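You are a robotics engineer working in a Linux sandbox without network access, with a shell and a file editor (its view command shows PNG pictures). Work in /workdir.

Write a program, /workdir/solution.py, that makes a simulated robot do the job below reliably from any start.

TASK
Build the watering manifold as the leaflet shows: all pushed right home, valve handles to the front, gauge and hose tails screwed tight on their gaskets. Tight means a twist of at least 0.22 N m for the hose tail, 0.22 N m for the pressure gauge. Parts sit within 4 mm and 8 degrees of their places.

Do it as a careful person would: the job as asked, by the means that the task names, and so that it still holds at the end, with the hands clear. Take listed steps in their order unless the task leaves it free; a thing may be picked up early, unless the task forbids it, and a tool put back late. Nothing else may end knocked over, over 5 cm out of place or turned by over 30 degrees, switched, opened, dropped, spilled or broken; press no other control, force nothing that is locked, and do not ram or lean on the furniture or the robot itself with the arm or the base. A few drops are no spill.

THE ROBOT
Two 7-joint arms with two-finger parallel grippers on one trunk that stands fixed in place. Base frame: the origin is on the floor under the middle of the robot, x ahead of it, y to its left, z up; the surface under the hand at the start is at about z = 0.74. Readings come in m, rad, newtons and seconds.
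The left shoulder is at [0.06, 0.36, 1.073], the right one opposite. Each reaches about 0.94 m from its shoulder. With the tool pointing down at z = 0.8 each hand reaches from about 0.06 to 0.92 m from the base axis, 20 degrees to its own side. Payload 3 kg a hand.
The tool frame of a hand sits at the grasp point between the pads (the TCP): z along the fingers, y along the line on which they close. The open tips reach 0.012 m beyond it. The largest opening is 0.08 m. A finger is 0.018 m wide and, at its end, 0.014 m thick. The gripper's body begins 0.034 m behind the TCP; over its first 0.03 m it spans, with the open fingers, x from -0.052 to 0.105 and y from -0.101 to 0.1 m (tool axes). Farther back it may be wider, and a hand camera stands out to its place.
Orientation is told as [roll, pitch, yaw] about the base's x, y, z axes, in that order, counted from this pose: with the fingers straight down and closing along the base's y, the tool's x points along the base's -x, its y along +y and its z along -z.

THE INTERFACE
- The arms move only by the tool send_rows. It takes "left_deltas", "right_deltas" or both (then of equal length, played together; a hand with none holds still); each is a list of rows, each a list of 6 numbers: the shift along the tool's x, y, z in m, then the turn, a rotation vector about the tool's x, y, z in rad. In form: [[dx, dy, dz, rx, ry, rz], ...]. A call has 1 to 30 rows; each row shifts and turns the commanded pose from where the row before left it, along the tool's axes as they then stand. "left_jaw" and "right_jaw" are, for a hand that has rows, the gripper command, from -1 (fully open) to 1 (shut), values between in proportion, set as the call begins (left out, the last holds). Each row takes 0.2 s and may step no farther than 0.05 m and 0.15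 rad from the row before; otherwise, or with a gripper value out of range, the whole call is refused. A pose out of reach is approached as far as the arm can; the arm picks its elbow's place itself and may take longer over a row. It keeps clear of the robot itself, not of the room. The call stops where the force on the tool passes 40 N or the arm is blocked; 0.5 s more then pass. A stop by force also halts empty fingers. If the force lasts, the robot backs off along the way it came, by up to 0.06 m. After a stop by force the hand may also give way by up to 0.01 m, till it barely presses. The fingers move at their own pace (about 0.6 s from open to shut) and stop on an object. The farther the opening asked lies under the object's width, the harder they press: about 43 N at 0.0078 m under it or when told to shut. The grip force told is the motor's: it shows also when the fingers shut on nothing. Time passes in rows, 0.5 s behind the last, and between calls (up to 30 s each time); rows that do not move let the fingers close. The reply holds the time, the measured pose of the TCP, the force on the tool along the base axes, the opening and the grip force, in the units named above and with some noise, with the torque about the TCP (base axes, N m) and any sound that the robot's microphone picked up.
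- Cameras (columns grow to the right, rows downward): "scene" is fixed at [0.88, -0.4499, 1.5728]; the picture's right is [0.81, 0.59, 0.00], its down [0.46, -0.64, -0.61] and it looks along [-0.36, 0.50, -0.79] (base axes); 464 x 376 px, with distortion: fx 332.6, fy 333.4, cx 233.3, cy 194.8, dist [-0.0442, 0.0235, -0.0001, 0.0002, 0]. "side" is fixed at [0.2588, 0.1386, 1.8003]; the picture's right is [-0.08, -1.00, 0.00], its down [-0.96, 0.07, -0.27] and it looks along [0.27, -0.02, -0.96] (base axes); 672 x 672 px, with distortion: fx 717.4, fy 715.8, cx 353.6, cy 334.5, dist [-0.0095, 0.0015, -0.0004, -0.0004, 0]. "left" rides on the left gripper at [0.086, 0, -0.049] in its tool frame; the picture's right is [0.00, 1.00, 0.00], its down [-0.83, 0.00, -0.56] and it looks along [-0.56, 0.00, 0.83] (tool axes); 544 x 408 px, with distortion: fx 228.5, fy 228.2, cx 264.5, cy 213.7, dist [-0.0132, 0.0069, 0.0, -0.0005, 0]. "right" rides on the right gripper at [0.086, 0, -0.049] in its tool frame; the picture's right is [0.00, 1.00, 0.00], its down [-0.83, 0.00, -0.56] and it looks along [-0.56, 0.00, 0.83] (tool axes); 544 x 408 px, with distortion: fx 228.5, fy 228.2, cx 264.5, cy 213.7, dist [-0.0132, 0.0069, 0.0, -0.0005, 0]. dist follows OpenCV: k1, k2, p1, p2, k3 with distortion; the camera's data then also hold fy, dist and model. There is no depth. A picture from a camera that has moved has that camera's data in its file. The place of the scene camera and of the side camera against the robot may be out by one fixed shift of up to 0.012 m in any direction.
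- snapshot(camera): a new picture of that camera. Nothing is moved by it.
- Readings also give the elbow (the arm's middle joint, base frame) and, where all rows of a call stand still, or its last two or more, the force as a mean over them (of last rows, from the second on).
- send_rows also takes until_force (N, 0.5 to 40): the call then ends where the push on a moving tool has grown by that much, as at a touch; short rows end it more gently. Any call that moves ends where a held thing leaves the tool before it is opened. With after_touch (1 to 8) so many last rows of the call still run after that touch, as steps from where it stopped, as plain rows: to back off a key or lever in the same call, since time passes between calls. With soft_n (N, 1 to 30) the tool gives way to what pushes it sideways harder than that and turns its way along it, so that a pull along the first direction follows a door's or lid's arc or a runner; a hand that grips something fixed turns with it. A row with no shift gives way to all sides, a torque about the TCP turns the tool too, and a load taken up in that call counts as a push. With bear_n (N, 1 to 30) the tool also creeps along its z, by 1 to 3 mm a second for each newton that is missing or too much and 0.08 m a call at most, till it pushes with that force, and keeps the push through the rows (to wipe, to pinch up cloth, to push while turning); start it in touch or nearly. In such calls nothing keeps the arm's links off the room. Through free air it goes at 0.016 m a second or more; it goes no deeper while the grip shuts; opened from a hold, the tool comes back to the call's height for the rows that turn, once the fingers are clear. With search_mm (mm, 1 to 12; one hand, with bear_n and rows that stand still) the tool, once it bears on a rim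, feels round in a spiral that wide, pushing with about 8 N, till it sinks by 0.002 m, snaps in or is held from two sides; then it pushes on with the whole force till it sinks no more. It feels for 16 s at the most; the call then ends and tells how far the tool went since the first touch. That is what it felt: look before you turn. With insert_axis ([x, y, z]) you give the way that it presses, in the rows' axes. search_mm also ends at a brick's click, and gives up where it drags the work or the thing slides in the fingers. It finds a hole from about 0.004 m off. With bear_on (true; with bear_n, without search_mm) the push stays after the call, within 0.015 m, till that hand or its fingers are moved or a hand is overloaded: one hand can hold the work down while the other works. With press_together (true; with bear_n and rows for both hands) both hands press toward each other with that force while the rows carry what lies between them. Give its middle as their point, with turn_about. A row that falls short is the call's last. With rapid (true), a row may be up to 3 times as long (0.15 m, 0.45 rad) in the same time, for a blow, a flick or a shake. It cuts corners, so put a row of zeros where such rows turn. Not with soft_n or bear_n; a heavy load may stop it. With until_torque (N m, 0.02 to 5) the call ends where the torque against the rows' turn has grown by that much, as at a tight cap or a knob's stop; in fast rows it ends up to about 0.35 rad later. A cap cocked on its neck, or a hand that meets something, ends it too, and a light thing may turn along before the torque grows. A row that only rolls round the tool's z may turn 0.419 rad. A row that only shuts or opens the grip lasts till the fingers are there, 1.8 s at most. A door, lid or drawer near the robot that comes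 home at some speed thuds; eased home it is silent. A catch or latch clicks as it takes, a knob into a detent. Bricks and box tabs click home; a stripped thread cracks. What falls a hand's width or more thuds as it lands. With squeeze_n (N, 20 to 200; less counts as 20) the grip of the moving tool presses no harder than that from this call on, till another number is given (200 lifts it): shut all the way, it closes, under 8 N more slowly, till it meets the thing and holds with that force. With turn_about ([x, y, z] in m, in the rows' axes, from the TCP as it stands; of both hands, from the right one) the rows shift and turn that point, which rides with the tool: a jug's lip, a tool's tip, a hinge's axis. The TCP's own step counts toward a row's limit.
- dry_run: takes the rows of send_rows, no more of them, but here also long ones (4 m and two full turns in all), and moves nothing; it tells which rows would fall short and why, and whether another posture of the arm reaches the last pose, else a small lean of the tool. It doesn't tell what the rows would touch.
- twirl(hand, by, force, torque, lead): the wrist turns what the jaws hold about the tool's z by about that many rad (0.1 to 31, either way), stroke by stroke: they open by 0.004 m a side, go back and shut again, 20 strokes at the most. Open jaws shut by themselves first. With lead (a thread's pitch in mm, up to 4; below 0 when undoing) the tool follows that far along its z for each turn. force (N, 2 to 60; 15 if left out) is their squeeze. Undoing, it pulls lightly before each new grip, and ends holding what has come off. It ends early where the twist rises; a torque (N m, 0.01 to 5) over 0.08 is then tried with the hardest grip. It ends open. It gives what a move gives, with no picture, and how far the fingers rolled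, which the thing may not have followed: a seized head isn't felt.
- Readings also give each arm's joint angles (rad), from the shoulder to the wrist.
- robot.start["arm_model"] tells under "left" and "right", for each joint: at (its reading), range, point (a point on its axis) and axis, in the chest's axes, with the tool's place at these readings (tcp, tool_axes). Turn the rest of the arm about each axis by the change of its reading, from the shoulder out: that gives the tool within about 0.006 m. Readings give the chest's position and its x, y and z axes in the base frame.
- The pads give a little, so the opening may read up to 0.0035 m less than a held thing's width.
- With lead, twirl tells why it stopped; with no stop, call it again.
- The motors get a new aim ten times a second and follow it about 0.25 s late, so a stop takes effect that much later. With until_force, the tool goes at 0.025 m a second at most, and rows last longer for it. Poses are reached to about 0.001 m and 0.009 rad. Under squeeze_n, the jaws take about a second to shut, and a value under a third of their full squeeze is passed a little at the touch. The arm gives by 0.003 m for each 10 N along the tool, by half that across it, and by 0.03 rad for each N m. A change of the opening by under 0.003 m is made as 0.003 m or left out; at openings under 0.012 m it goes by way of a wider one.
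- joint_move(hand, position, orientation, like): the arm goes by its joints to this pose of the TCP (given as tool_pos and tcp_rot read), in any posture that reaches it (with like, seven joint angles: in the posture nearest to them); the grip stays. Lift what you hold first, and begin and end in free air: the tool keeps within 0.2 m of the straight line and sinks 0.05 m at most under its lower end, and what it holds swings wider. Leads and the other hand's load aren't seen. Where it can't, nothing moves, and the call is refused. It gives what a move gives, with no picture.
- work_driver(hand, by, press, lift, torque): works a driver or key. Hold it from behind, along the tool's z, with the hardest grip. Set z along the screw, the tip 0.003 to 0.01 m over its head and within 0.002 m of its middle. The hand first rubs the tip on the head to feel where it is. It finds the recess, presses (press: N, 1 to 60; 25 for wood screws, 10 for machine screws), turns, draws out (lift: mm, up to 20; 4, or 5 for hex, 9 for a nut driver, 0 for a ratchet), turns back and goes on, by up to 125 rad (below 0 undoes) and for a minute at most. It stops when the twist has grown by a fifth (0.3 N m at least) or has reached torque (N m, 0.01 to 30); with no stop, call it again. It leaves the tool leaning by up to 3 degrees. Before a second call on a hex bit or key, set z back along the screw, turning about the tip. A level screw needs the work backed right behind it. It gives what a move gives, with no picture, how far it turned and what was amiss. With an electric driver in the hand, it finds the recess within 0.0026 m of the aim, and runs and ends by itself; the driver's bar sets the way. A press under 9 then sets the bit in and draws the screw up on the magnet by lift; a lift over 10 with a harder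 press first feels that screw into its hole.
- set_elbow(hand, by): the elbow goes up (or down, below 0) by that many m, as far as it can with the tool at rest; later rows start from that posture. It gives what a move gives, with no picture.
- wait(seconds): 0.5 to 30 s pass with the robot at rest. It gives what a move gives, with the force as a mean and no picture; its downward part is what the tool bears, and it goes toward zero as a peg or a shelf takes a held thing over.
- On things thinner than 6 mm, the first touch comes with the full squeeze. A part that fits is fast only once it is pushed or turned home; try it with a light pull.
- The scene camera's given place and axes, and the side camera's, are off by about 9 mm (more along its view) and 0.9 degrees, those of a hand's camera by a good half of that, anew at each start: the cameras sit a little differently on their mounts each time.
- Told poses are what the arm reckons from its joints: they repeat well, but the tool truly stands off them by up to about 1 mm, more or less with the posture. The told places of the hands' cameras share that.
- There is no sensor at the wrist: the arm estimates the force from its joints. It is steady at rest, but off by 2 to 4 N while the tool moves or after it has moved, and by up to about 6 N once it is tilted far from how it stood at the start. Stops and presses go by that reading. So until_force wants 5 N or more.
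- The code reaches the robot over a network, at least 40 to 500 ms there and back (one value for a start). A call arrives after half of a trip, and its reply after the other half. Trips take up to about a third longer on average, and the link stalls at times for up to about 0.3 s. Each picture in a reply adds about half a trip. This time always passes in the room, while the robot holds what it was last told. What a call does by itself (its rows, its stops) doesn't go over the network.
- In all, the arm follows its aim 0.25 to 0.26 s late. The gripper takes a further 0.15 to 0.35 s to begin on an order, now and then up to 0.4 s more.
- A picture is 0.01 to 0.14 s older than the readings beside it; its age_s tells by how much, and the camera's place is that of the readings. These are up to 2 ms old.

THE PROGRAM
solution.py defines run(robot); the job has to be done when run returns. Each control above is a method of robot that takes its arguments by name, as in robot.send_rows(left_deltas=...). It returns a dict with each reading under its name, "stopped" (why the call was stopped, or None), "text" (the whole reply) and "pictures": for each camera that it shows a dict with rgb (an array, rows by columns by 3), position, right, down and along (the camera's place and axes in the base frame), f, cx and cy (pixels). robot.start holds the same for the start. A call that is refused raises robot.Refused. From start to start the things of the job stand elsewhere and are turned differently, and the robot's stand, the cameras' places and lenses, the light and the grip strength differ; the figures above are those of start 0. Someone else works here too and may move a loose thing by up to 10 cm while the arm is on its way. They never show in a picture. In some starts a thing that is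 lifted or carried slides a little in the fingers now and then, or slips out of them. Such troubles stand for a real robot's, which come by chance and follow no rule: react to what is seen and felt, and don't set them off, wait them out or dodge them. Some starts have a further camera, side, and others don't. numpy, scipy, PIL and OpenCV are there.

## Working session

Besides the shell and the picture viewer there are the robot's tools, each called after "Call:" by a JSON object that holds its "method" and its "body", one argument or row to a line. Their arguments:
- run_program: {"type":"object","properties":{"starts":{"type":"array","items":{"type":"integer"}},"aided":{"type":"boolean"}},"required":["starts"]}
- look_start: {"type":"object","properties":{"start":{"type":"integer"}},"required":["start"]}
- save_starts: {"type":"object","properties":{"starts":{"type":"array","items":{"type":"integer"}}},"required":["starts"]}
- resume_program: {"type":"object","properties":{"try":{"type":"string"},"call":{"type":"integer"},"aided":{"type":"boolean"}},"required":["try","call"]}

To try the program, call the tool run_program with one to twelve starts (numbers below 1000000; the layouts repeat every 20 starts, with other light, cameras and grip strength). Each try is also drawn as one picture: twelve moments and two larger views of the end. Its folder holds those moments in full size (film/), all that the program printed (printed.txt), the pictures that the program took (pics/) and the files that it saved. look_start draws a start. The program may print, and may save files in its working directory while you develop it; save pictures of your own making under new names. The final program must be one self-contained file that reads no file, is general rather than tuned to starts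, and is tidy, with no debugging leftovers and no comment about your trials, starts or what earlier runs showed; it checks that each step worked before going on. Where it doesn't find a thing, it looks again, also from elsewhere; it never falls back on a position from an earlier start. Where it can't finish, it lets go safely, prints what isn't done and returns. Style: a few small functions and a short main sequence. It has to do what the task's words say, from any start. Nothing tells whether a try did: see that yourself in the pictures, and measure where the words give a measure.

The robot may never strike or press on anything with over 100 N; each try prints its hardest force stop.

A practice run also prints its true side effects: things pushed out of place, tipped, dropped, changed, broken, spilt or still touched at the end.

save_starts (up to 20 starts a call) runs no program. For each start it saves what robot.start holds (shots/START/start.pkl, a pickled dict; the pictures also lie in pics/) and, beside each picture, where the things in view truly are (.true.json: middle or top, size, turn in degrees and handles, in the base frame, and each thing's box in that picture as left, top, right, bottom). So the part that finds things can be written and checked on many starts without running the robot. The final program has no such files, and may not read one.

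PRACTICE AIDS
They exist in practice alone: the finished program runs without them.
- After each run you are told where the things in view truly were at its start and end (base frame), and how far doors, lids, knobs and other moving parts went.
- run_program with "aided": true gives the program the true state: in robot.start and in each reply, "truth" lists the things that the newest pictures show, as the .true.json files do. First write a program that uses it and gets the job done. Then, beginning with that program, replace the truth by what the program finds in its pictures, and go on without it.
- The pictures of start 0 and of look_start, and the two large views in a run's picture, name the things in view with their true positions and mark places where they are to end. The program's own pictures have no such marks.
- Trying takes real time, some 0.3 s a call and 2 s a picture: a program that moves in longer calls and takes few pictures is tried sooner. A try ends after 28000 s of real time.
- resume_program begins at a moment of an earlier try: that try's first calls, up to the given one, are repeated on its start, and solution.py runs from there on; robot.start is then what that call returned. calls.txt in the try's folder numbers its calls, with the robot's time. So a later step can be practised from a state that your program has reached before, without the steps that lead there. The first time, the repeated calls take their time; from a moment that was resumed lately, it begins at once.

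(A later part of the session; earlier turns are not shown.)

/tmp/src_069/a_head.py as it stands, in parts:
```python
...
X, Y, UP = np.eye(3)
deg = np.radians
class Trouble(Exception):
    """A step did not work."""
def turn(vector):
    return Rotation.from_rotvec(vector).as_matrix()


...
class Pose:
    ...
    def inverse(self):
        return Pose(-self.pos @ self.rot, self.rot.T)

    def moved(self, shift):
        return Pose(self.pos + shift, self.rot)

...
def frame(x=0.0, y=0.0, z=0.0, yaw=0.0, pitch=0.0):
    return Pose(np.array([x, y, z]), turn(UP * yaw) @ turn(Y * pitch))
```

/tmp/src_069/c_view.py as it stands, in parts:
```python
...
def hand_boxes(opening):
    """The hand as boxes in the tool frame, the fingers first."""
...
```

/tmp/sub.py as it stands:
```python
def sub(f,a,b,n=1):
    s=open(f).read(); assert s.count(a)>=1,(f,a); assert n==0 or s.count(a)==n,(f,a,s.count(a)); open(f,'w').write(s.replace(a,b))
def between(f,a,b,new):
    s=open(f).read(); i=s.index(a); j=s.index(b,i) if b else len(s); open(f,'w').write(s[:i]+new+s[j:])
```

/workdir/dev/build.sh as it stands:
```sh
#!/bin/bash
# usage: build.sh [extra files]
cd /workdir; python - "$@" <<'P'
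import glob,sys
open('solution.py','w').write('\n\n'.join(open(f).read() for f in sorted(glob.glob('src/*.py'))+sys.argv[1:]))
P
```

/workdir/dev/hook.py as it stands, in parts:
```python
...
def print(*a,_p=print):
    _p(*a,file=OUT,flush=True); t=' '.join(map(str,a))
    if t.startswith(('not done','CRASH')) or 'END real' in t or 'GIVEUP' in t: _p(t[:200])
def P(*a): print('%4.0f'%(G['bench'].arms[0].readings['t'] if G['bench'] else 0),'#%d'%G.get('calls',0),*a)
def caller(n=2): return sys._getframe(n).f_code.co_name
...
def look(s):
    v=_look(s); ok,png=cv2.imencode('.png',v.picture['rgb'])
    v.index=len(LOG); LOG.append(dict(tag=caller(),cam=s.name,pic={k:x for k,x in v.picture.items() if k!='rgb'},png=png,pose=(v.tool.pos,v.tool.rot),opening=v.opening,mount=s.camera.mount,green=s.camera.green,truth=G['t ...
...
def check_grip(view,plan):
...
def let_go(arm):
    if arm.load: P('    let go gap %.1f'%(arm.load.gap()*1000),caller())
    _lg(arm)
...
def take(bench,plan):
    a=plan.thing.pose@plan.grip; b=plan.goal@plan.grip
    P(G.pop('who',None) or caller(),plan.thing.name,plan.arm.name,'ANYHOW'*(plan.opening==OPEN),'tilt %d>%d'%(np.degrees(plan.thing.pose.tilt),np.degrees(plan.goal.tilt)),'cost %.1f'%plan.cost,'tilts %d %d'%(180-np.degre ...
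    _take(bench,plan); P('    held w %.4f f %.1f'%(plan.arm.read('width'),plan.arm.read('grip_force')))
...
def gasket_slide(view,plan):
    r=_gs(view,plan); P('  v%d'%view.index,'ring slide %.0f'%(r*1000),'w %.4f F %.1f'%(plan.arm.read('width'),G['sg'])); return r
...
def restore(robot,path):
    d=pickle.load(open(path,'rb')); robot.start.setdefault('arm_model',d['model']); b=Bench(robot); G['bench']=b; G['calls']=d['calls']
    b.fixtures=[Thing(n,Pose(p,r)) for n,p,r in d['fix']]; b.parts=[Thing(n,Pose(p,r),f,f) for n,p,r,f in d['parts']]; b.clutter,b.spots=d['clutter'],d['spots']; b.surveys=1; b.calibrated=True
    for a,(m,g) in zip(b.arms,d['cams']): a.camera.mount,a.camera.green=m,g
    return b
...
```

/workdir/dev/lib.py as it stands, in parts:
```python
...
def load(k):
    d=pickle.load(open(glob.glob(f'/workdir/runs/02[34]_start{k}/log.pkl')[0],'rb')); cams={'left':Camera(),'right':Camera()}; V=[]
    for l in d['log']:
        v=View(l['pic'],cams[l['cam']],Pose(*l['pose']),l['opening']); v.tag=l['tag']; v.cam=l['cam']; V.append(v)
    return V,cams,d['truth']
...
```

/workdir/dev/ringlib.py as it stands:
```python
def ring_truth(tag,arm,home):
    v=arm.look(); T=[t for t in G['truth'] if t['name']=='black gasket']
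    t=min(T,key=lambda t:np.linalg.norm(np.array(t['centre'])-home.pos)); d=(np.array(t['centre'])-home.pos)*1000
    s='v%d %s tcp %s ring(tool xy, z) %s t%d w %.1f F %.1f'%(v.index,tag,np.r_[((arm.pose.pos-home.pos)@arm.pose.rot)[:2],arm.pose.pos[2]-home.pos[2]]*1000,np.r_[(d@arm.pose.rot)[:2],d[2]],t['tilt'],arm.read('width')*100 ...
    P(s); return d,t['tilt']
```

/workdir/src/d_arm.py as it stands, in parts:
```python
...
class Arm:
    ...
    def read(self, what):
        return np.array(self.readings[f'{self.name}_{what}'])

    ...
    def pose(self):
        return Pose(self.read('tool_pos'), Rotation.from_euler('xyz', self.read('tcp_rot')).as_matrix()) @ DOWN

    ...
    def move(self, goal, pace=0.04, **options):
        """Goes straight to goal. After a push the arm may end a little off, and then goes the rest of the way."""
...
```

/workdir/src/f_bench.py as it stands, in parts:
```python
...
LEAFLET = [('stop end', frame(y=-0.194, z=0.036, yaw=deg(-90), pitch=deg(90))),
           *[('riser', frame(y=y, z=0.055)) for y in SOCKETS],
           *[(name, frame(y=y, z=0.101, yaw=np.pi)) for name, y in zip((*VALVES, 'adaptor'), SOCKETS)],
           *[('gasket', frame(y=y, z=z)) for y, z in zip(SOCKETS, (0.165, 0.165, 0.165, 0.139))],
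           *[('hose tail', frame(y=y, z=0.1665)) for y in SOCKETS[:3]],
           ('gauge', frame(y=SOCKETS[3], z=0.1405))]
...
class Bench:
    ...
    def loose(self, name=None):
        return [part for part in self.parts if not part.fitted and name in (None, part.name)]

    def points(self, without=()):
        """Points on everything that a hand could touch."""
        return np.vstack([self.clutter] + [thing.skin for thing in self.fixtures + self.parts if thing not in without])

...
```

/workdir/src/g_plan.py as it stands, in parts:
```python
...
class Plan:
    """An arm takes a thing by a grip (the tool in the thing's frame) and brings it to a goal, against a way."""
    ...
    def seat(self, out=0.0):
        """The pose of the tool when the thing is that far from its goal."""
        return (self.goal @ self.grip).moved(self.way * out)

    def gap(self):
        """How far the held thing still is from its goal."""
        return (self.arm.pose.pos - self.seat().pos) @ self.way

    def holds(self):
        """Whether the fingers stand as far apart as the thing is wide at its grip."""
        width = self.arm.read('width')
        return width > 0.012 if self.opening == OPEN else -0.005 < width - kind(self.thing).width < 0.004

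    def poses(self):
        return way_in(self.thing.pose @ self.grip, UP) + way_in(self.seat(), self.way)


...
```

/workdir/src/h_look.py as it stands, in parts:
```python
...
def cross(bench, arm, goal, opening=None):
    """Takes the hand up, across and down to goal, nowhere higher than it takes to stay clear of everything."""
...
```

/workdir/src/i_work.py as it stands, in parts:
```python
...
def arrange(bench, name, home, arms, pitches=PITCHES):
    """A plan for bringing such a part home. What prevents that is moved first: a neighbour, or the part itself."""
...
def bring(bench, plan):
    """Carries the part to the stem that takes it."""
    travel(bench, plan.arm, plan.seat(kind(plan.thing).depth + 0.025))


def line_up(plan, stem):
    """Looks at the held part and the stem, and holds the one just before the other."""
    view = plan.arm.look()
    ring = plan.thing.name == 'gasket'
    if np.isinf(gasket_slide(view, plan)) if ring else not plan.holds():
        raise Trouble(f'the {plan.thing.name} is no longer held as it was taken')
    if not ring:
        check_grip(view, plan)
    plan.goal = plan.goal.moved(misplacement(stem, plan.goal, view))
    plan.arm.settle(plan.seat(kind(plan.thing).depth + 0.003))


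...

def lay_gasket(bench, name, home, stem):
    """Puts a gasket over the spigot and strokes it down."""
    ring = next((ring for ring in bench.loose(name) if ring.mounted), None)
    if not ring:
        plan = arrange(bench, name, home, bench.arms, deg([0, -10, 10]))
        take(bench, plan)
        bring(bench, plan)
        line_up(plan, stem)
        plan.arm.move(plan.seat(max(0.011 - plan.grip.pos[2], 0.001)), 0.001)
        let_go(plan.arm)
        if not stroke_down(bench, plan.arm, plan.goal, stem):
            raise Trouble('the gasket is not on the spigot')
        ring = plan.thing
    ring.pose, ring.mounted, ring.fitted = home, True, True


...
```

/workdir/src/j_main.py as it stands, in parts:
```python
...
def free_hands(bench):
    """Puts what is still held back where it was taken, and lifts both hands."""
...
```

View /workdir/v/a.png

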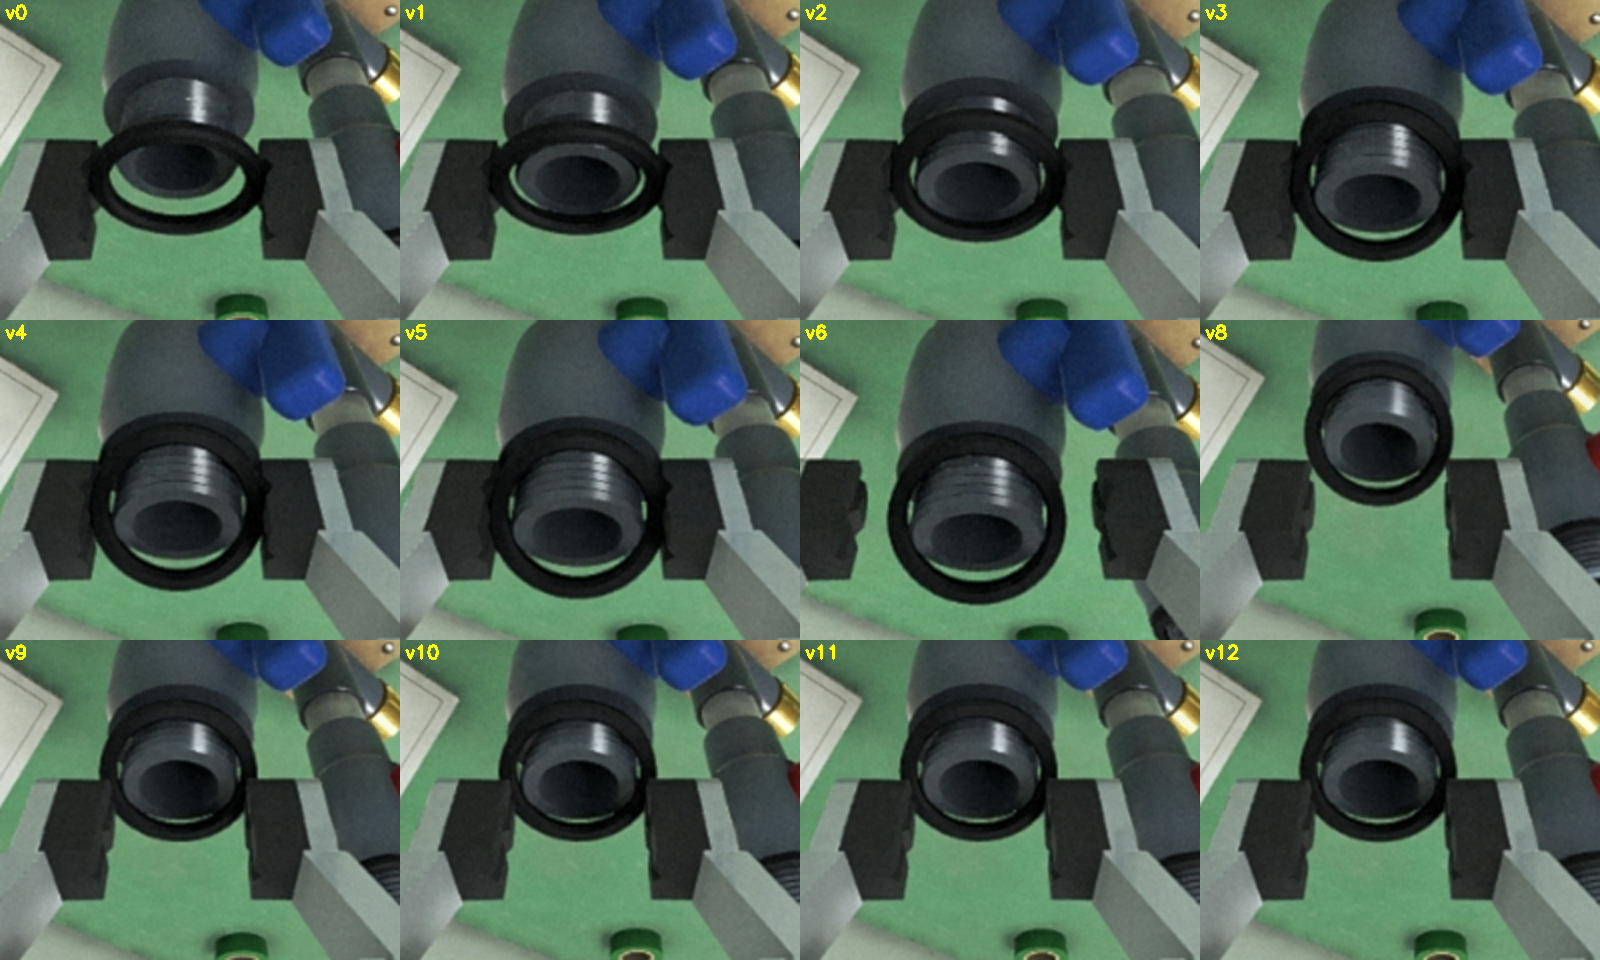

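```bash
cd /workdir; cat > dev/ringtest.py <<'E'
import json,os
def main(robot):
    cfg=json.load(open('/workdir/dev/ringcfg.json')); n=int(open('/tmp/ringn').read()) if os.path.exists('/tmp/ringn') else 0; open('/tmp/ringn','w').write(str(n+1))
    bench=restore(robot,'/workdir/runs/070_start28/state10.pkl')
    arm=bench.arms[1]
    for k,(ex,ey,ez) in zip((10,11,12),cfg['errors'][3*n:3*n+3]):
        home=bench.fixtures[0].pose@LEAFLET[k][1]
        stem=max([p for p in bench.parts if p.fitted and p.name!='gasket' and np.linalg.norm((p.pose.pos-home.pos)[:2])<0.02],key=lambda p:p.pose.pos[2])
        try:
            if k==10:
                ring=min(bench.loose('gasket'),key=lambda r:abs(r.pose.pos[1]-0.13)); arm=bench.arms[1]
                plan=Plan(0,arm,ring,home.inverse()@arm.pose.moved(-UP*0.017),0.05,home,UP); plan.grip=Pose(np.array([0,0,0.005]),plan.grip.rot); arm.load=plan
            else:
                plan=arrange(bench,'gasket',home,bench.arms,deg([0,-10,10])); arm=plan.arm; take(bench,plan); bring(bench,plan); line_up(plan,stem)
            d,t=ring_truth('lined',arm,home)
            r=min((t for t in G['truth'] if t['name']=='white riser'),key=lambda t:np.linalg.norm(np.array(t['centre'][:2])-home.pos[:2]))
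            e=d/1000+home.pos-np.array(r['centre']); e[2]=0; e-=(arm.pose.pos-plan.seat(0.017).pos)*[1,1,0]
            ty=plan.seat().rot[:,1]; across=np.cross(ty,-UP); ez0=d[2]/1000-plan.gap()
            P('natural error x %.1f y %.1f z %.1f'%(e@across*1000,e@ty*1000,ez0*1000))
            plan.goal=plan.goal.moved(-e+(across*ex+ty*ey+UP*ez)/1000-UP*ez0)
            for aside,out in cfg['path']:
                arm.move(plan.seat(out/1000).moved(across*aside/1000),0.001)
                if cfg['watch']: ring_truth('path',arm,home)
            d1,t1=ring_truth('down',arm,home); let_go(arm); d,t=ring_truth('free',arm,home)
            print('RESULT',(ex,ey,ez),'natural %.1f %.1f %.1f'%(e@across*1000,e@ty*1000,ez0*1000),'held z %.0f t%d free z %.0f t%d'%(d1[2],t1,d[2],t))
            plan.thing.pose,plan.thing.mounted,plan.thing.fitted=home,True,True
        except Trouble as t: print('RESULT',(ex,ey,ez),'trouble',t); free_hands(bench)
E
cat > dev/ringcfg.json <<'E'
{"watch":1,"path":[[3.5,17],[3.5,11],[-3.5,9.5],[-2,6]],"errors":[[3,0,0],[-3,0,0],[0,0,0],[2,1,-1.5],[-2,1,1.5],[2,-1,1.5],[-2,-1,-1.5],[0,1.5,0],[0,0,2.5]]}
E
rm -f /tmp/ringn; dev/build.sh dev/hook.py dev/ringlib.py dev/ringtest.py
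```

```text
(no output)
```

Call:
{"method": "resume_program", "body": {
  "try": "070_start28",
  "call": 428,
  "aided": true
}}

```text
start 28: the program ran to its end; ended at 858 s after 89 calls; force stops 0; side effects: none; picture: runs/072_start28/film.png
truly, at the start (base frame, m): white riser middle [0.395, 0.488, 0.775], turned 111.0 degrees; red outlet valve middle [0.581, 0.393, 0.778], turned -91.0 degrees; black gasket middle [0.394, 0.26, 0.761], turned -86.0 degrees; white riser middle [0.27, 0.3, 0.775], turned 148.0 degrees; blue outlet valve middle [0.576, 0.477, 0.778], turned -126.0 degrees; black gasket middle [0.399, 0.196, 0.761], turned -86.0 degrees; white riser middle [0.583, 0.053, 0.775], turned 68.0 degrees; yellow outlet valve middle [0.385, 0.386, 0.778], turned -112.0 degrees; black gasket middle [0.404, 0.131, 0.761], turned -86.0 degrees; white riser middle [0.616, 0.206, 0.775], turned 164.0 degrees; threaded adaptor middle [0.426, -0.015, 0.765], turned -126.0 degrees; black gasket middle [0.409, 0.066, 0.761], turned -86.0 degrees; grey stop end middle [0.36, -0.142, 0.754], turned -18.0 degrees; hose tail middle [0.27, 0.156, 0.761], turned -77.0 degrees; hose tail middle [0.322, 0.045, 0.754], turned 81.0 degrees; hose tail middle [0.298, -0.043, 0.754], turned -73.0 degrees
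truly, at the end (base frame, m): white riser middle [0.518, 0.007, 0.83], turned 51.0 degrees; red outlet valve middle [0.507, 0.293, 0.879], turned -91.0 degrees; black gasket middle [0.517, 0.007, 0.888], turned -60.0 degrees; white riser middle [0.518, 0.102, 0.83], turned 135.0 degrees; blue outlet valve middle [0.508, 0.197, 0.879], turned -91.0 degrees; black gasket middle [0.518, 0.102, 0.905], turned -76.0 degrees; white riser middle [0.518, 0.292, 0.83], turned 83.0 degrees; yellow outlet valve middle [0.507, 0.103, 0.879], turned -90.0 degrees; black gasket middle [0.517, 0.196, 0.914], turned -72.0 degrees; white riser middle [0.518, 0.197, 0.83], turned 164.0 degrees; threaded adaptor middle [0.518, 0.007, 0.866], turned -111.0 degrees; black gasket middle [0.518, 0.292, 0.905], turned -105.0 degrees; grey stop end middle [0.518, -0.059, 0.776], turned -180.0 degrees; hose tail middle [0.27, 0.156, 0.761], turned -77.0 degrees; hose tail middle [0.322, 0.045, 0.754], turned 81.0 degrees; hose tail middle [0.298, -0.043, 0.754], turned -73.0 degrees
 858 #387 END real 196
```

```bash
cd /workdir; grep -E "tcp|RESULT|natural|CRASH|pinch" runs/072_start28/full.txt | cut -c1-150
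```

```text
 752 #299 v0 lined tcp [ 0.5  0.7 21.9] ring(tool xy, z) [ 1.7  0.3 17. ] t0 w 33.9 F 0.8
 752 #299 natural error x 0.8 y -0.7 z 0.1
 754 #301 v1 path tcp [ 6.3  0.4 21.7] ring(tool xy, z) [ 7.3  0.3 17. ] t0 w 33.9 F 1.1
 756 #303 v2 path tcp [ 5.3  0.2 16.2] ring(tool xy, z) [ 6.6 -0.4 11. ] t24 w 33.9 F 1.9
 759 #305 v3 path tcp [-1.7  0.5 14.5] ring(tool xy, z) [0.3 0.3 9. ] t30 w 33.9 F 1.1
 761 #307 v4 path tcp [-0.9 -0.2 11.4] ring(tool xy, z) [ 1.  -0.4  9. ] t30 w 33.9 F 1.2
 761 #308 v5 down tcp [-0.9 -0.2 11.4] ring(tool xy, z) [ 1.  -0.4  9. ] t30 w 33.9 F 1.2
 765 #311 v6 free tcp [-0.6  0.5 60.6] ring(tool xy, z) [1.7 0.3 9. ] t32 w 49.8 F 0.0
RESULT (3, 0, 0) natural 0.8 -0.7 0.1 held z 9 t30 free z 9 t32
 797 #335 v10 lined tcp [-0.   1.1 21.9] ring(tool xy, z) [-0.6  0.9 17. ] t0 w 33.9 F 1.0
 797 #335 natural error x -0.9 y 0.4 z 0.1
 798 #337 v11 path tcp [ 1.1  0.2 22.3] ring(tool xy, z) [ 0.1  0.2 17. ] t0 w 33.9 F 0.9
 801 #339 v12 path tcp [ 0.9  0.3 16.6] ring(tool xy, z) [ 0.1  0.2 11. ] t1 w 33.9 F 0.9
 804 #341 v13 path tcp [-5.3  0.3 14.2] ring(tool xy, z) [-4.8 -0.6  9. ] t5 w 33.9 F 1.8
 805 #343 v14 path tcp [-5.6 -0.  11.3] ring(tool xy, z) [-4.1  0.2  6. ] t8 w 33.9 F 1.3
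 805 #344 v15 down tcp [-5.6 -0.  11.3] ring(tool xy, z) [-4.1  0.2  6. ] t8 w 33.9 F 1.3
 809 #347 v16 free tcp [-4.3  0.1 61. ] ring(tool xy, z) [0.1 0.1 0. ] t0 w 49.8 F 0.1
RESULT (-3, 0, 0) natural -0.9 0.4 0.1 held z 6 t8 free z 0 t0
 845 #375 v20 lined tcp [-0.   1.  22.2] ring(tool xy, z) [-0.5  0.8 18. ] t0 w 33.9 F 1.3
 845 #375 natural error x 0.2 y -0.2 z 0.8
 847 #377 v21 path tcp [ 3.7  0.6 21.2] ring(tool xy, z) [ 3.6 -0.3 17. ] t0 w 33.9 F 1.4
 849 #379 v22 path tcp [ 3.4  1.  15.2] ring(tool xy, z) [ 3.   0.6 10. ] t27 w 33.9 F 0.9
 852 #381 v23 path tcp [-3.2  0.8 13.5] ring(tool xy, z) [-0.6  0.8  9. ] t24 w 33.9 F 0.9
 854 #383 v24 path tcp [-2.5  0.8 10.4] ring(tool xy, z) [0.8 0.5 9. ] t26 w 33.9 F 1.5
 854 #384 v25 down tcp [-2.5  0.8 10.4] ring(tool xy, z) [0.8 0.5 9. ] t26 w 33.9 F 1.5
 858 #387 v26 free tcp [-2.2  0.3 59.2] ring(tool xy, z) [0.7 0.5 9. ] t27 w 49.8 F 0.0
RESULT (0, 0, 0) natural 0.2 -0.2 0.8 held z 9 t26 free z 9 t27
```

```bash
cd /workdir; python - <<'E'
import sys; sys.path.insert(0,'/tmp')
from sub import *
sub('dev/ringtest.py','''            for aside,out in cfg['path']:
                arm.move(plan.seat(out/1000).moved(across*aside/1000),0.001)
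''','''            for aside,out,tip in cfg['path']:
                ring=Pose(plan.goal.pos+UP*out/1000+across*aside/1000,turn(ty*deg(tip))@plan.goal.rot)
                arm.move(ring@plan.grip,0.001)
''')
E
cat > dev/ringcfg.json <<'E'
{"watch":1,"path":[[-5,17,0],[-5,15.5,15],[3.5,12.5,15],[3,9,5],[2,6,0]],"errors":[[-2.5,0,0],[2.5,0,0],[0,0,0],[2,1,-1.5],[-2,1,1.5],[2,-1,1.5],[-2,-1,-1.5],[0,1.5,0],[0,0,2.5]]}
E
rm -f /tmp/ringn; dev/build.sh dev/hook.py dev/ringlib.py dev/ringtest.py
```

```text
(no output)
```

Call:
{"method": "resume_program", "body": {
  "try": "070_start28",
  "call": 428,
  "aided": true
}}

```text
start 28: the program ran to its end; ended at 872 s after 104 calls; force stops 0; side effects: none; picture: runs/073_start28/film.png
truly, at the start (base frame, m): white riser middle [0.395, 0.488, 0.775], turned 111.0 degrees; red outlet valve middle [0.581, 0.393, 0.778], turned -91.0 degrees; black gasket middle [0.394, 0.26, 0.761], turned -86.0 degrees; white riser middle [0.27, 0.3, 0.775], turned 148.0 degrees; blue outlet valve middle [0.576, 0.477, 0.778], turned -126.0 degrees; black gasket middle [0.399, 0.196, 0.761], turned -86.0 degrees; white riser middle [0.583, 0.053, 0.775], turned 68.0 degrees; yellow outlet valve middle [0.385, 0.386, 0.778], turned -112.0 degrees; black gasket middle [0.404, 0.131, 0.761], turned -86.0 degrees; white riser middle [0.616, 0.206, 0.775], turned 164.0 degrees; threaded adaptor middle [0.426, -0.015, 0.765], turned -126.0 degrees; black gasket middle [0.409, 0.066, 0.761], turned -86.0 degrees; grey stop end middle [0.36, -0.142, 0.754], turned -18.0 degrees; hose tail middle [0.27, 0.156, 0.761], turned -77.0 degrees; hose tail middle [0.322, 0.045, 0.754], turned 81.0 degrees; hose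 tail middle [0.298, -0.043, 0.754], turned -73.0 degrees
truly, at the end (base frame, m): white riser middle [0.518, 0.007, 0.83], turned 50.0 degrees; red outlet valve middle [0.507, 0.293, 0.879], turned -91.0 degrees; black gasket middle [0.518, 0.008, 0.879], turned -60.0 degrees; white riser middle [0.518, 0.102, 0.83], turned 135.0 degrees; blue outlet valve middle [0.507, 0.197, 0.879], turned -90.0 degrees; black gasket middle [0.518, 0.103, 0.905], turned -74.0 degrees; white riser middle [0.518, 0.292, 0.83], turned 83.0 degrees; yellow outlet valve middle [0.507, 0.102, 0.879], turned -91.0 degrees; black gasket middle [0.518, 0.197, 0.905], turned -75.0 degrees; white riser middle [0.518, 0.197, 0.83], turned 165.0 degrees; threaded adaptor middle [0.518, 0.007, 0.866], turned -113.0 degrees; black gasket middle [0.518, 0.292, 0.905], turned -105.0 degrees; grey stop end middle [0.518, -0.059, 0.776], turned -180.0 degrees; hose tail middle [0.27, 0.156, 0.761], turned -77.0 degrees; hose tail middle [0.322, 0.045, 0.754], turned 81.0 degrees; hose tail middle [0.298, -0.043, 0.754], turned -73.0 degrees
 872 #402 END real 215
```

```bash
cd /workdir; grep -E "tcp|RESULT|CRASH|pinch" runs/073_start28/full.txt | cut -c11-150
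```

```text
v0 lined tcp [ 0.5  0.7 21.9] ring(tool xy, z) [ 1.7  0.3 17. ] t0 w 33.9 F 0.8
v1 path tcp [-8.1  0.2 21.8] ring(tool xy, z) [-6.1 -0.4 17. ] t0 w 33.9 F 0.9
v2 path tcp [-4.3  1.  20.2] ring(tool xy, z) [-2.4  0.3 16. ] t15 w 33.9 F 0.8
v3 path tcp [ 4.5  1.1 17.7] ring(tool xy, z) [ 6.  1. 14.] t15 w 33.9 F 0.7
v4 path tcp [ 0.5  1.2 13.8] ring(tool xy, z) [2.4 0.3 9. ] t4 w 33.9 F 1.0
v5 path tcp [-1.3  0.6 11.1] ring(tool xy, z) [0.3 0.3 6. ] t0 w 33.9 F 0.6
v6 down tcp [-1.3  0.6 11.1] ring(tool xy, z) [0.3 0.3 6. ] t0 w 33.9 F 0.6
v7 free tcp [-1.   0.4 60.7] ring(tool xy, z) [0.3 0.3 0. ] t0 w 49.8 F 0.1
.5, 0, 0) natural 0.8 -0.7 0.1 held z 6 t0 free z 0 t0
v11 lined tcp [ 0.1  0.6 22. ] ring(tool xy, z) [ 0.2  0.1 18. ] t0 w 33.9 F 0.8
v12 path tcp [-2.3  1.4 20.9] ring(tool xy, z) [-2.   0.8 17. ] t0 w 33.9 F 0.9
v13 path tcp [ 1.3  1.1 19.5] ring(tool xy, z) [ 1.9  0.9 15. ] t15 w 33.9 F 1.3
v14 path tcp [ 7.5  0.5 16.6] ring(tool xy, z) [ 6.6  0.9 12. ] t10 w 33.9 F 1.5
v15 path tcp [ 6.8  1.4 12.9] ring(tool xy, z) [5.  1.6 8. ] t2 w 33.9 F 0.7
v16 path tcp [ 4.6  0.1 10.7] ring(tool xy, z) [ 2.2 -0.6  6. ] t7 w 33.9 F 1.1
v17 down tcp [ 4.6  0.1 10.7] ring(tool xy, z) [ 2.2 -0.6  6. ] t7 w 33.9 F 1.1
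v18 free tcp [ 4.9  0.3 60.4] ring(tool xy, z) [-0.6  0.8  0. ] t0 w 49.8 F 0.0
5, 0, 0) natural -0.3 0.1 1.0 held z 6 t7 free z 0 t0
v22 lined tcp [ 0.3  0.6 21.9] ring(tool xy, z) [-0. -0. 17.] t0 w 33.9 F 0.9
v23 path tcp [-5.4  1.4 21.4] ring(tool xy, z) [-5.5  1.4 17. ] t0 w 33.9 F 0.6
v24 path tcp [-1.1  1.5 19.9] ring(tool xy, z) [-1.2  1.4 16. ] t15 w 33.9 F 1.0
v25 path tcp [ 5.6  1.  17.9] ring(tool xy, z) [ 5.2  0.9 14. ] t13 w 33.9 F 1.4
v26 path tcp [ 3.6  1.9 14.5] ring(tool xy, z) [ 2.5  1.  10. ] t5 w 33.9 F 1.3
v27 path tcp [ 1.6  1.5 10.8] ring(tool xy, z) [0.3 1.3 6. ] t10 w 33.9 F 1.3
v28 down tcp [ 1.6  1.5 10.8] ring(tool xy, z) [0.3 1.3 7. ] t10 w 33.9 F 1.3
v29 free tcp [ 1.8  1.3 60.8] ring(tool xy, z) [-0.6  0.8  0. ] t0 w 49.8 F 0.1
 0, 0) natural 0.2 -0.8 0.1 held z 7 t10 free z 0 t0
```

```bash
cd /workdir; cat > dev/ringcfg.json <<'E'
{"watch":0,"path":[[-5,17,0],[-5,15.5,15],[3.5,12.5,15],[3,9,5],[2,6,0]],"errors":[[-2.5,0,0],[2.5,0,0],[0,0,0],[2,1,-1.5],[-2,1,1.5],[2,-1,1.5],[-2,-1,-1.5],[0,2,0],[0,0,3],[-3.5,0,0],[4,0,0],[0,0,-3]]}
E
```

```text
(no output)
```

Call:
{"method": "resume_program", "body": {
  "try": "070_start28",
  "call": 428,
  "aided": true
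}}

```text
start 28: the program ran to its end; ended at 885 s after 92 calls; force stops 0; side effects: none; picture: runs/074_start28/film.png
truly, at the start (base frame, m): white riser middle [0.395, 0.488, 0.775], turned 111.0 degrees; red outlet valve middle [0.581, 0.393, 0.778], turned -91.0 degrees; black gasket middle [0.394, 0.26, 0.761], turned -86.0 degrees; white riser middle [0.27, 0.3, 0.775], turned 148.0 degrees; blue outlet valve middle [0.576, 0.477, 0.778], turned -126.0 degrees; black gasket middle [0.399, 0.196, 0.761], turned -86.0 degrees; white riser middle [0.583, 0.053, 0.775], turned 68.0 degrees; yellow outlet valve middle [0.385, 0.386, 0.778], turned -112.0 degrees; black gasket middle [0.404, 0.131, 0.761], turned -86.0 degrees; white riser middle [0.616, 0.206, 0.775], turned 164.0 degrees; threaded adaptor middle [0.426, -0.015, 0.765], turned -126.0 degrees; black gasket middle [0.409, 0.066, 0.761], turned -86.0 degrees; grey stop end middle [0.36, -0.142, 0.754], turned -18.0 degrees; hose tail middle [0.27, 0.156, 0.761], turned -77.0 degrees; hose tail middle [0.322, 0.045, 0.754], turned 81.0 degrees; hose tail middle [0.298, -0.043, 0.754], turned -73.0 degrees
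truly, at the end (base frame, m): white riser middle [0.518, 0.007, 0.83], turned 51.0 degrees; red outlet valve middle [0.507, 0.293, 0.879], turned -91.0 degrees; black gasket middle [0.516, 0.007, 0.888], turned -59.0 degrees; white riser middle [0.518, 0.102, 0.83], turned 134.0 degrees; blue outlet valve middle [0.507, 0.197, 0.879], turned -89.0 degrees; black gasket middle [0.518, 0.102, 0.905], turned -74.0 degrees; white riser middle [0.518, 0.292, 0.83], turned 83.0 degrees; yellow outlet valve middle [0.507, 0.102, 0.879], turned -91.0 degrees; black gasket middle [0.518, 0.198, 0.905], turned -76.0 degrees; white riser middle [0.518, 0.198, 0.83], turned 165.0 degrees; threaded adaptor middle [0.518, 0.008, 0.866], turned -109.0 degrees; black gasket middle [0.518, 0.292, 0.905], turned -105.0 degrees; grey stop end middle [0.518, -0.059, 0.776], turned -180.0 degrees; hose tail middle [0.27, 0.156, 0.761], turned -77.0 degrees; hose tail middle [0.322, 0.045, 0.754], turned 81.0 degrees; hose tail middle [0.298, -0.043, 0.754], turned -73.0 degrees
 884 #390 END real 232
```

Call:
{"method": "resume_program", "body": {
  "try": "070_start28",
  "call": 428,
  "aided": true
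}}

```text
start 28: the program ran to its end; ended at 868 s after 88 calls; force stops 0; side effects: none; picture: runs/075_start28/film.png
truly, at the start (base frame, m): white riser middle [0.395, 0.488, 0.775], turned 111.0 degrees; red outlet valve middle [0.581, 0.393, 0.778], turned -91.0 degrees; black gasket middle [0.394, 0.26, 0.761], turned -86.0 degrees; white riser middle [0.27, 0.3, 0.775], turned 148.0 degrees; blue outlet valve middle [0.576, 0.477, 0.778], turned -126.0 degrees; black gasket middle [0.399, 0.196, 0.761], turned -86.0 degrees; white riser middle [0.583, 0.053, 0.775], turned 68.0 degrees; yellow outlet valve middle [0.385, 0.386, 0.778], turned -112.0 degrees; black gasket middle [0.404, 0.131, 0.761], turned -86.0 degrees; white riser middle [0.616, 0.206, 0.775], turned 164.0 degrees; threaded adaptor middle [0.426, -0.015, 0.765], turned -126.0 degrees; black gasket middle [0.409, 0.066, 0.761], turned -86.0 degrees; grey stop end middle [0.36, -0.142, 0.754], turned -18.0 degrees; hose tail middle [0.27, 0.156, 0.761], turned -77.0 degrees; hose tail middle [0.322, 0.045, 0.754], turned 81.0 degrees; hose tail middle [0.298, -0.043, 0.754], turned -73.0 degrees
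truly, at the end (base frame, m): white riser middle [0.518, 0.007, 0.83], turned 51.0 degrees; red outlet valve middle [0.507, 0.293, 0.879], turned -91.0 degrees; black gasket middle [0.518, 0.007, 0.887], turned -60.0 degrees; white riser middle [0.518, 0.102, 0.83], turned 135.0 degrees; blue outlet valve middle [0.507, 0.197, 0.879], turned -90.0 degrees; black gasket middle [0.519, 0.102, 0.905], turned -76.0 degrees; white riser middle [0.518, 0.292, 0.83], turned 83.0 degrees; yellow outlet valve middle [0.507, 0.102, 0.879], turned -90.0 degrees; black gasket middle [0.518, 0.198, 0.905], turned -75.0 degrees; white riser middle [0.518, 0.198, 0.83], turned 165.0 degrees; threaded adaptor middle [0.518, 0.007, 0.866], turned -110.0 degrees; black gasket middle [0.518, 0.292, 0.905], turned -105.0 degrees; grey stop end middle [0.518, -0.059, 0.776], turned -180.0 degrees; hose tail middle [0.27, 0.156, 0.761], turned -77.0 degrees; hose tail middle [0.322, 0.045, 0.754], turned 81.0 degrees; hose tail middle [0.298, -0.043, 0.754], turned -73.0 degrees
 867 #386 END real 220
```

Call:
{"method": "resume_program", "body": {
  "try": "070_start28",
  "call": 428,
  "aided": true
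}}

```text
start 28: the program ran to its end; ended at 870 s after 90 calls; force stops 0; side effects: none; picture: runs/076_start28/film.png
truly, at the start (base frame, m): white riser middle [0.395, 0.488, 0.775], turned 111.0 degrees; red outlet valve middle [0.581, 0.393, 0.778], turned -91.0 degrees; black gasket middle [0.394, 0.26, 0.761], turned -86.0 degrees; white riser middle [0.27, 0.3, 0.775], turned 148.0 degrees; blue outlet valve middle [0.576, 0.477, 0.778], turned -126.0 degrees; black gasket middle [0.399, 0.196, 0.761], turned -86.0 degrees; white riser middle [0.583, 0.053, 0.775], turned 68.0 degrees; yellow outlet valve middle [0.385, 0.386, 0.778], turned -112.0 degrees; black gasket middle [0.404, 0.131, 0.761], turned -86.0 degrees; white riser middle [0.616, 0.206, 0.775], turned 164.0 degrees; threaded adaptor middle [0.426, -0.015, 0.765], turned -126.0 degrees; black gasket middle [0.409, 0.066, 0.761], turned -86.0 degrees; grey stop end middle [0.36, -0.142, 0.754], turned -18.0 degrees; hose tail middle [0.27, 0.156, 0.761], turned -77.0 degrees; hose tail middle [0.322, 0.045, 0.754], turned 81.0 degrees; hose tail middle [0.298, -0.043, 0.754], turned -73.0 degrees
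truly, at the end (base frame, m): white riser middle [0.518, 0.007, 0.83], turned 51.0 degrees; red outlet valve middle [0.507, 0.293, 0.879], turned -91.0 degrees; black gasket middle [0.518, 0.008, 0.879], turned -61.0 degrees; white riser middle [0.518, 0.102, 0.83], turned 135.0 degrees; blue outlet valve middle [0.508, 0.197, 0.879], turned -90.0 degrees; black gasket middle [0.518, 0.103, 0.905], turned -74.0 degrees; white riser middle [0.518, 0.292, 0.83], turned 83.0 degrees; yellow outlet valve middle [0.507, 0.103, 0.879], turned -90.0 degrees; black gasket middle [0.518, 0.197, 0.905], turned -75.0 degrees; white riser middle [0.518, 0.197, 0.83], turned 165.0 degrees; threaded adaptor middle [0.518, 0.008, 0.866], turned -111.0 degrees; black gasket middle [0.518, 0.292, 0.905], turned -105.0 degrees; grey stop end middle [0.518, -0.059, 0.776], turned -180.0 degrees; hose tail middle [0.27, 0.156, 0.761], turned -77.0 degrees; hose tail middle [0.322, 0.045, 0.754], turned 81.0 degrees; hose tail middle [0.298, -0.043, 0.754], turned -73.0 degrees
 870 #388 END real 221
```

```bash
cd /workdir; grep -hE "RESULT|CRASH|pinch" runs/07[456]_start28/full.txt | cut -c1-150
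```

```text
RESULT (2, 1, -1.5) natural 0.8 -0.7 0.1 held z 6 t10 free z 0 t0
 788 #325       pinch w 0.0330 F 40.3
 802 #332       pinch w 0.0339 F 1.8
RESULT (-2, 1, 1.5) natural -0.5 0.8 -0.1 held z 7 t9 free z 0 t0
RESULT (2, -1, 1.5) natural 1.0 0.6 -0.2 held z 9 t33 free z 9 t32
RESULT (-2, -1, -1.5) natural 0.8 -0.7 0.1 held z 6 t0 free z 0 t0
RESULT (0, 2, 0) natural -0.3 0.8 0.1 held z 6 t0 free z 0 t0
RESULT (0, 0, 3) natural 1.1 -0.2 -0.2 held z 9 t20 free z 8 t20
RESULT (-3.5, 0, 0) natural 0.8 -0.7 0.1 held z 6 t0 free z 0 t0
RESULT (4, 0, 0) natural -0.5 0.8 0.4 held z 5 t12 free z 0 t0
 836 #363       pinch w 0.0339 F 1.7
RESULT (0, 0, -3) natural 0.1 -0.3 0.0 held z 5 t11 free z 0 t0
```

```bash
cd /workdir; python - <<'E'
import sys; sys.path.insert(0,'/tmp')
from sub import *
w='src/i_work.py'
sub(w,'''def lay_gasket(bench, name, home, stem):''','''def hook_on(bench, plan):
    """Slips the held gasket over the spigot.

    Level, it would catch on the rim and tip. So its one side is let down beside the spigot and drawn against it,
    and from there it is rolled on.
    """
    def path(hinge):
        return [Pose(plan.goal.pos + np.cross(UP, hinge) * aside + UP * out, turn(hinge * deg(tip)) @ plan.goal.rot)
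                @ plan.grip for aside, out, tip in steps]

    low = max(0.011 - plan.grip.pos[2], 0.001)
    steps = (-0.005, 0.017, 0), (-0.005, 0.014, 17), (0.0035, 0.0115, 17), (0.003, 0.0085, 6), (0.002, low, 0)
    paths = [path(plan.seat().rot[:, 1] * side) for side in (1, -1)]
    cost = costs(plan.arm, [poses[2] for poses in paths], UP, hand_boxes(plan.opening), [bench.points(bench.loose())])
    for pose in paths[cost.argmin()]:
        plan.arm.move(pose, 0.001)


def lay_gasket(bench, name, home, stem):''')
sub(w,'''        plan.arm.move(plan.seat(max(0.011 - plan.grip.pos[2], 0.001)), 0.001)
''','''        hook_on(bench, plan)
''')
between(w,'''    view = plan.arm.look()
    ring = plan.thing.name''','''    plan.goal = plan.goal.moved(mis''','''    view = plan.arm.look()
    if not (check_gasket if plan.thing.name == 'gasket' else check_grip)(view, plan):
        raise Trouble(f'the {plan.thing.name} is no longer held as it was taken')
''' if 0 else '''    view = plan.arm.look()
    slide = gasket_slide(view, plan) if plan.thing.name == 'gasket' else None
    if slide == np.inf or not plan.holds():
        raise Trouble(f'the {plan.thing.name} is no longer held as it was taken')
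    if slide is None:
        check_grip(view, plan)
    else:
        plan.grip = plan.grip @ frame(z=-max(slide - 0.002, 0))
''')
between('dev/ringtest.py',"            for aside,out,tip in cfg['path']:","            d1,t1=","""            G['side']=cfg['sides'][3*n+k-10]; hook_on(bench,plan)
""")
s=open('dev/ringtest.py').read()
s+='''
_costs=costs
def costs(*a):
    r=_costs(*a)
    if caller()=='hook_on': P('RESULT hook costs',r); r=np.array([0,1] if G['side']>0 else [1,0])
    return r
'''
open('dev/ringtest.py','w').write(s)
E
cat > dev/ringcfg.json <<'E'
{"watch":0,"sides":[-1,-1,1,1,-1,-1,1,-1,-1,-1,1,1],"errors":[[2.5,0,0],[-2.5,0,0],[2,-1,1.5],[0,0,2.5],[2,1,-2],[-2,1,1.5],[-3,-1,-2],[-3,0,1],[0,0,0],[0,-2,-1],[3,1,1],[0,0,-3]]}
E
rm -f /tmp/ringn; dev/build.sh dev/hook.py dev/ringlib.py dev/ringtest.py; sed -n '/^def line_up/,/^def feel_in/p' src/i_work.py
```

```text
def line_up(plan, stem):
    """Looks at the held part and the stem, and holds the one just before the other."""
    view = plan.arm.look()
    slide = gasket_slide(view, plan) if plan.thing.name == 'gasket' else None
    if slide == np.inf or not plan.holds():
        raise Trouble(f'the {plan.thing.name} is no longer held as it was taken')
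    if slide is None:
        check_grip(view, plan)
    else:
        plan.grip = plan.grip @ frame(z=-max(slide - 0.002, 0))
    plan.goal = plan.goal.moved(misplacement(stem, plan.goal, view))
    plan.arm.settle(plan.seat(kind(plan.thing).depth + 0.003))


def feel_in(plan, slack, force):
```

Call:
{"method": "resume_program", "body": {
  "try": "070_start28",
  "call": 428,
  "aided": true
}}

```text
start 28: the program ran to its end; ended at 855 s after 76 calls; force stops 0; side effects: none; picture: runs/077_start28/film.png
truly, at the start (base frame, m): white riser middle [0.395, 0.488, 0.775], turned 111.0 degrees; red outlet valve middle [0.581, 0.393, 0.778], turned -91.0 degrees; black gasket middle [0.394, 0.26, 0.761], turned -86.0 degrees; white riser middle [0.27, 0.3, 0.775], turned 148.0 degrees; blue outlet valve middle [0.576, 0.477, 0.778], turned -126.0 degrees; black gasket middle [0.399, 0.196, 0.761], turned -86.0 degrees; white riser middle [0.583, 0.053, 0.775], turned 68.0 degrees; yellow outlet valve middle [0.385, 0.386, 0.778], turned -112.0 degrees; black gasket middle [0.404, 0.131, 0.761], turned -86.0 degrees; white riser middle [0.616, 0.206, 0.775], turned 164.0 degrees; threaded adaptor middle [0.426, -0.015, 0.765], turned -126.0 degrees; black gasket middle [0.409, 0.066, 0.761], turned -86.0 degrees; grey stop end middle [0.36, -0.142, 0.754], turned -18.0 degrees; hose tail middle [0.27, 0.156, 0.761], turned -77.0 degrees; hose tail middle [0.322, 0.045, 0.754], turned 81.0 degrees; hose tail middle [0.298, -0.043, 0.754], turned -73.0 degrees
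truly, at the end (base frame, m): white riser middle [0.518, 0.007, 0.83], turned 51.0 degrees; red outlet valve middle [0.507, 0.293, 0.879], turned -91.0 degrees; black gasket middle [0.518, 0.007, 0.887], turned -60.0 degrees; white riser middle [0.518, 0.102, 0.83], turned 135.0 degrees; blue outlet valve middle [0.507, 0.197, 0.879], turned -90.0 degrees; black gasket middle [0.519, 0.102, 0.905], turned -77.0 degrees; white riser middle [0.518, 0.292, 0.83], turned 83.0 degrees; yellow outlet valve middle [0.508, 0.102, 0.879], turned -90.0 degrees; black gasket middle [0.518, 0.197, 0.905], turned -75.0 degrees; white riser middle [0.518, 0.197, 0.83], turned 165.0 degrees; threaded adaptor middle [0.518, 0.007, 0.866], turned -111.0 degrees; black gasket middle [0.518, 0.292, 0.905], turned -105.0 degrees; grey stop end middle [0.518, -0.059, 0.776], turned -180.0 degrees; hose tail middle [0.27, 0.156, 0.761], turned -77.0 degrees; hose tail middle [0.322, 0.045, 0.754], turned 81.0 degrees; hose tail middle [0.298, -0.043, 0.754], turned -73.0 degrees
 854 #374 END real 179
```

Call:
{"method": "resume_program", "body": {
  "try": "070_start28",
  "call": 428,
  "aided": true
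}}

```text
start 28: the program ran to its end; ended at 869 s after 88 calls; force stops 0; side effects: none; picture: runs/078_start28/film.png
truly, at the start (base frame, m): white riser middle [0.395, 0.488, 0.775], turned 111.0 degrees; red outlet valve middle [0.581, 0.393, 0.778], turned -91.0 degrees; black gasket middle [0.394, 0.26, 0.761], turned -86.0 degrees; white riser middle [0.27, 0.3, 0.775], turned 148.0 degrees; blue outlet valve middle [0.576, 0.477, 0.778], turned -126.0 degrees; black gasket middle [0.399, 0.196, 0.761], turned -86.0 degrees; white riser middle [0.583, 0.053, 0.775], turned 68.0 degrees; yellow outlet valve middle [0.385, 0.386, 0.778], turned -112.0 degrees; black gasket middle [0.404, 0.131, 0.761], turned -86.0 degrees; white riser middle [0.616, 0.206, 0.775], turned 164.0 degrees; threaded adaptor middle [0.426, -0.015, 0.765], turned -126.0 degrees; black gasket middle [0.409, 0.066, 0.761], turned -86.0 degrees; grey stop end middle [0.36, -0.142, 0.754], turned -18.0 degrees; hose tail middle [0.27, 0.156, 0.761], turned -77.0 degrees; hose tail middle [0.322, 0.045, 0.754], turned 81.0 degrees; hose tail middle [0.298, -0.043, 0.754], turned -73.0 degrees
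truly, at the end (base frame, m): white riser middle [0.518, 0.007, 0.83], turned 52.0 degrees; red outlet valve middle [0.507, 0.293, 0.879], turned -91.0 degrees; black gasket middle [0.518, 0.007, 0.879], turned -60.0 degrees; white riser middle [0.518, 0.102, 0.83], turned 135.0 degrees; blue outlet valve middle [0.507, 0.197, 0.879], turned -90.0 degrees; black gasket middle [0.518, 0.102, 0.914], turned -74.0 degrees; white riser middle [0.518, 0.292, 0.83], turned 83.0 degrees; yellow outlet valve middle [0.507, 0.103, 0.879], turned -90.0 degrees; black gasket middle [0.518, 0.197, 0.905], turned -76.0 degrees; white riser middle [0.518, 0.197, 0.83], turned 165.0 degrees; threaded adaptor middle [0.518, 0.007, 0.866], turned -108.0 degrees; black gasket middle [0.518, 0.292, 0.905], turned -105.0 degrees; grey stop end middle [0.518, -0.059, 0.776], turned -180.0 degrees; hose tail middle [0.27, 0.156, 0.761], turned -77.0 degrees; hose tail middle [0.322, 0.045, 0.754], turned 81.0 degrees; hose tail middle [0.298, -0.043, 0.754], turned -73.0 degrees
 868 #386 END real 207
```

Call:
{"method": "resume_program", "body": {
  "try": "070_start28",
  "call": 428,
  "aided": true
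}}

```text
start 28: the program ran to its end; ended at 864 s after 86 calls; force stops 0; side effects: none; picture: runs/079_start28/film.png
truly, at the start (base frame, m): white riser middle [0.395, 0.488, 0.775], turned 111.0 degrees; red outlet valve middle [0.581, 0.393, 0.778], turned -91.0 degrees; black gasket middle [0.394, 0.26, 0.761], turned -86.0 degrees; white riser middle [0.27, 0.3, 0.775], turned 148.0 degrees; blue outlet valve middle [0.576, 0.477, 0.778], turned -126.0 degrees; black gasket middle [0.399, 0.196, 0.761], turned -86.0 degrees; white riser middle [0.583, 0.053, 0.775], turned 68.0 degrees; yellow outlet valve middle [0.385, 0.386, 0.778], turned -112.0 degrees; black gasket middle [0.404, 0.131, 0.761], turned -86.0 degrees; white riser middle [0.616, 0.206, 0.775], turned 164.0 degrees; threaded adaptor middle [0.426, -0.015, 0.765], turned -126.0 degrees; black gasket middle [0.409, 0.066, 0.761], turned -86.0 degrees; grey stop end middle [0.36, -0.142, 0.754], turned -18.0 degrees; hose tail middle [0.27, 0.156, 0.761], turned -77.0 degrees; hose tail middle [0.322, 0.045, 0.754], turned 81.0 degrees; hose tail middle [0.298, -0.043, 0.754], turned -73.0 degrees
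truly, at the end (base frame, m): white riser middle [0.518, 0.007, 0.83], turned 51.0 degrees; red outlet valve middle [0.507, 0.293, 0.879], turned -91.0 degrees; black gasket middle [0.518, 0.007, 0.879], turned -59.0 degrees; white riser middle [0.518, 0.103, 0.83], turned 135.0 degrees; blue outlet valve middle [0.507, 0.197, 0.879], turned -91.0 degrees; black gasket middle [0.518, 0.102, 0.905], turned -76.0 degrees; white riser middle [0.518, 0.292, 0.83], turned 83.0 degrees; yellow outlet valve middle [0.507, 0.103, 0.879], turned -90.0 degrees; black gasket middle [0.519, 0.197, 0.905], turned -75.0 degrees; white riser middle [0.518, 0.197, 0.83], turned 165.0 degrees; threaded adaptor middle [0.518, 0.007, 0.866], turned -110.0 degrees; black gasket middle [0.518, 0.292, 0.905], turned -105.0 degrees; grey stop end middle [0.518, -0.059, 0.776], turned -180.0 degrees; hose tail middle [0.27, 0.156, 0.761], turned -77.0 degrees; hose tail middle [0.322, 0.045, 0.754], turned 81.0 degrees; hose tail middle [0.298, -0.043, 0.754], turned -73.0 degrees
 863 #384 END real 201
```

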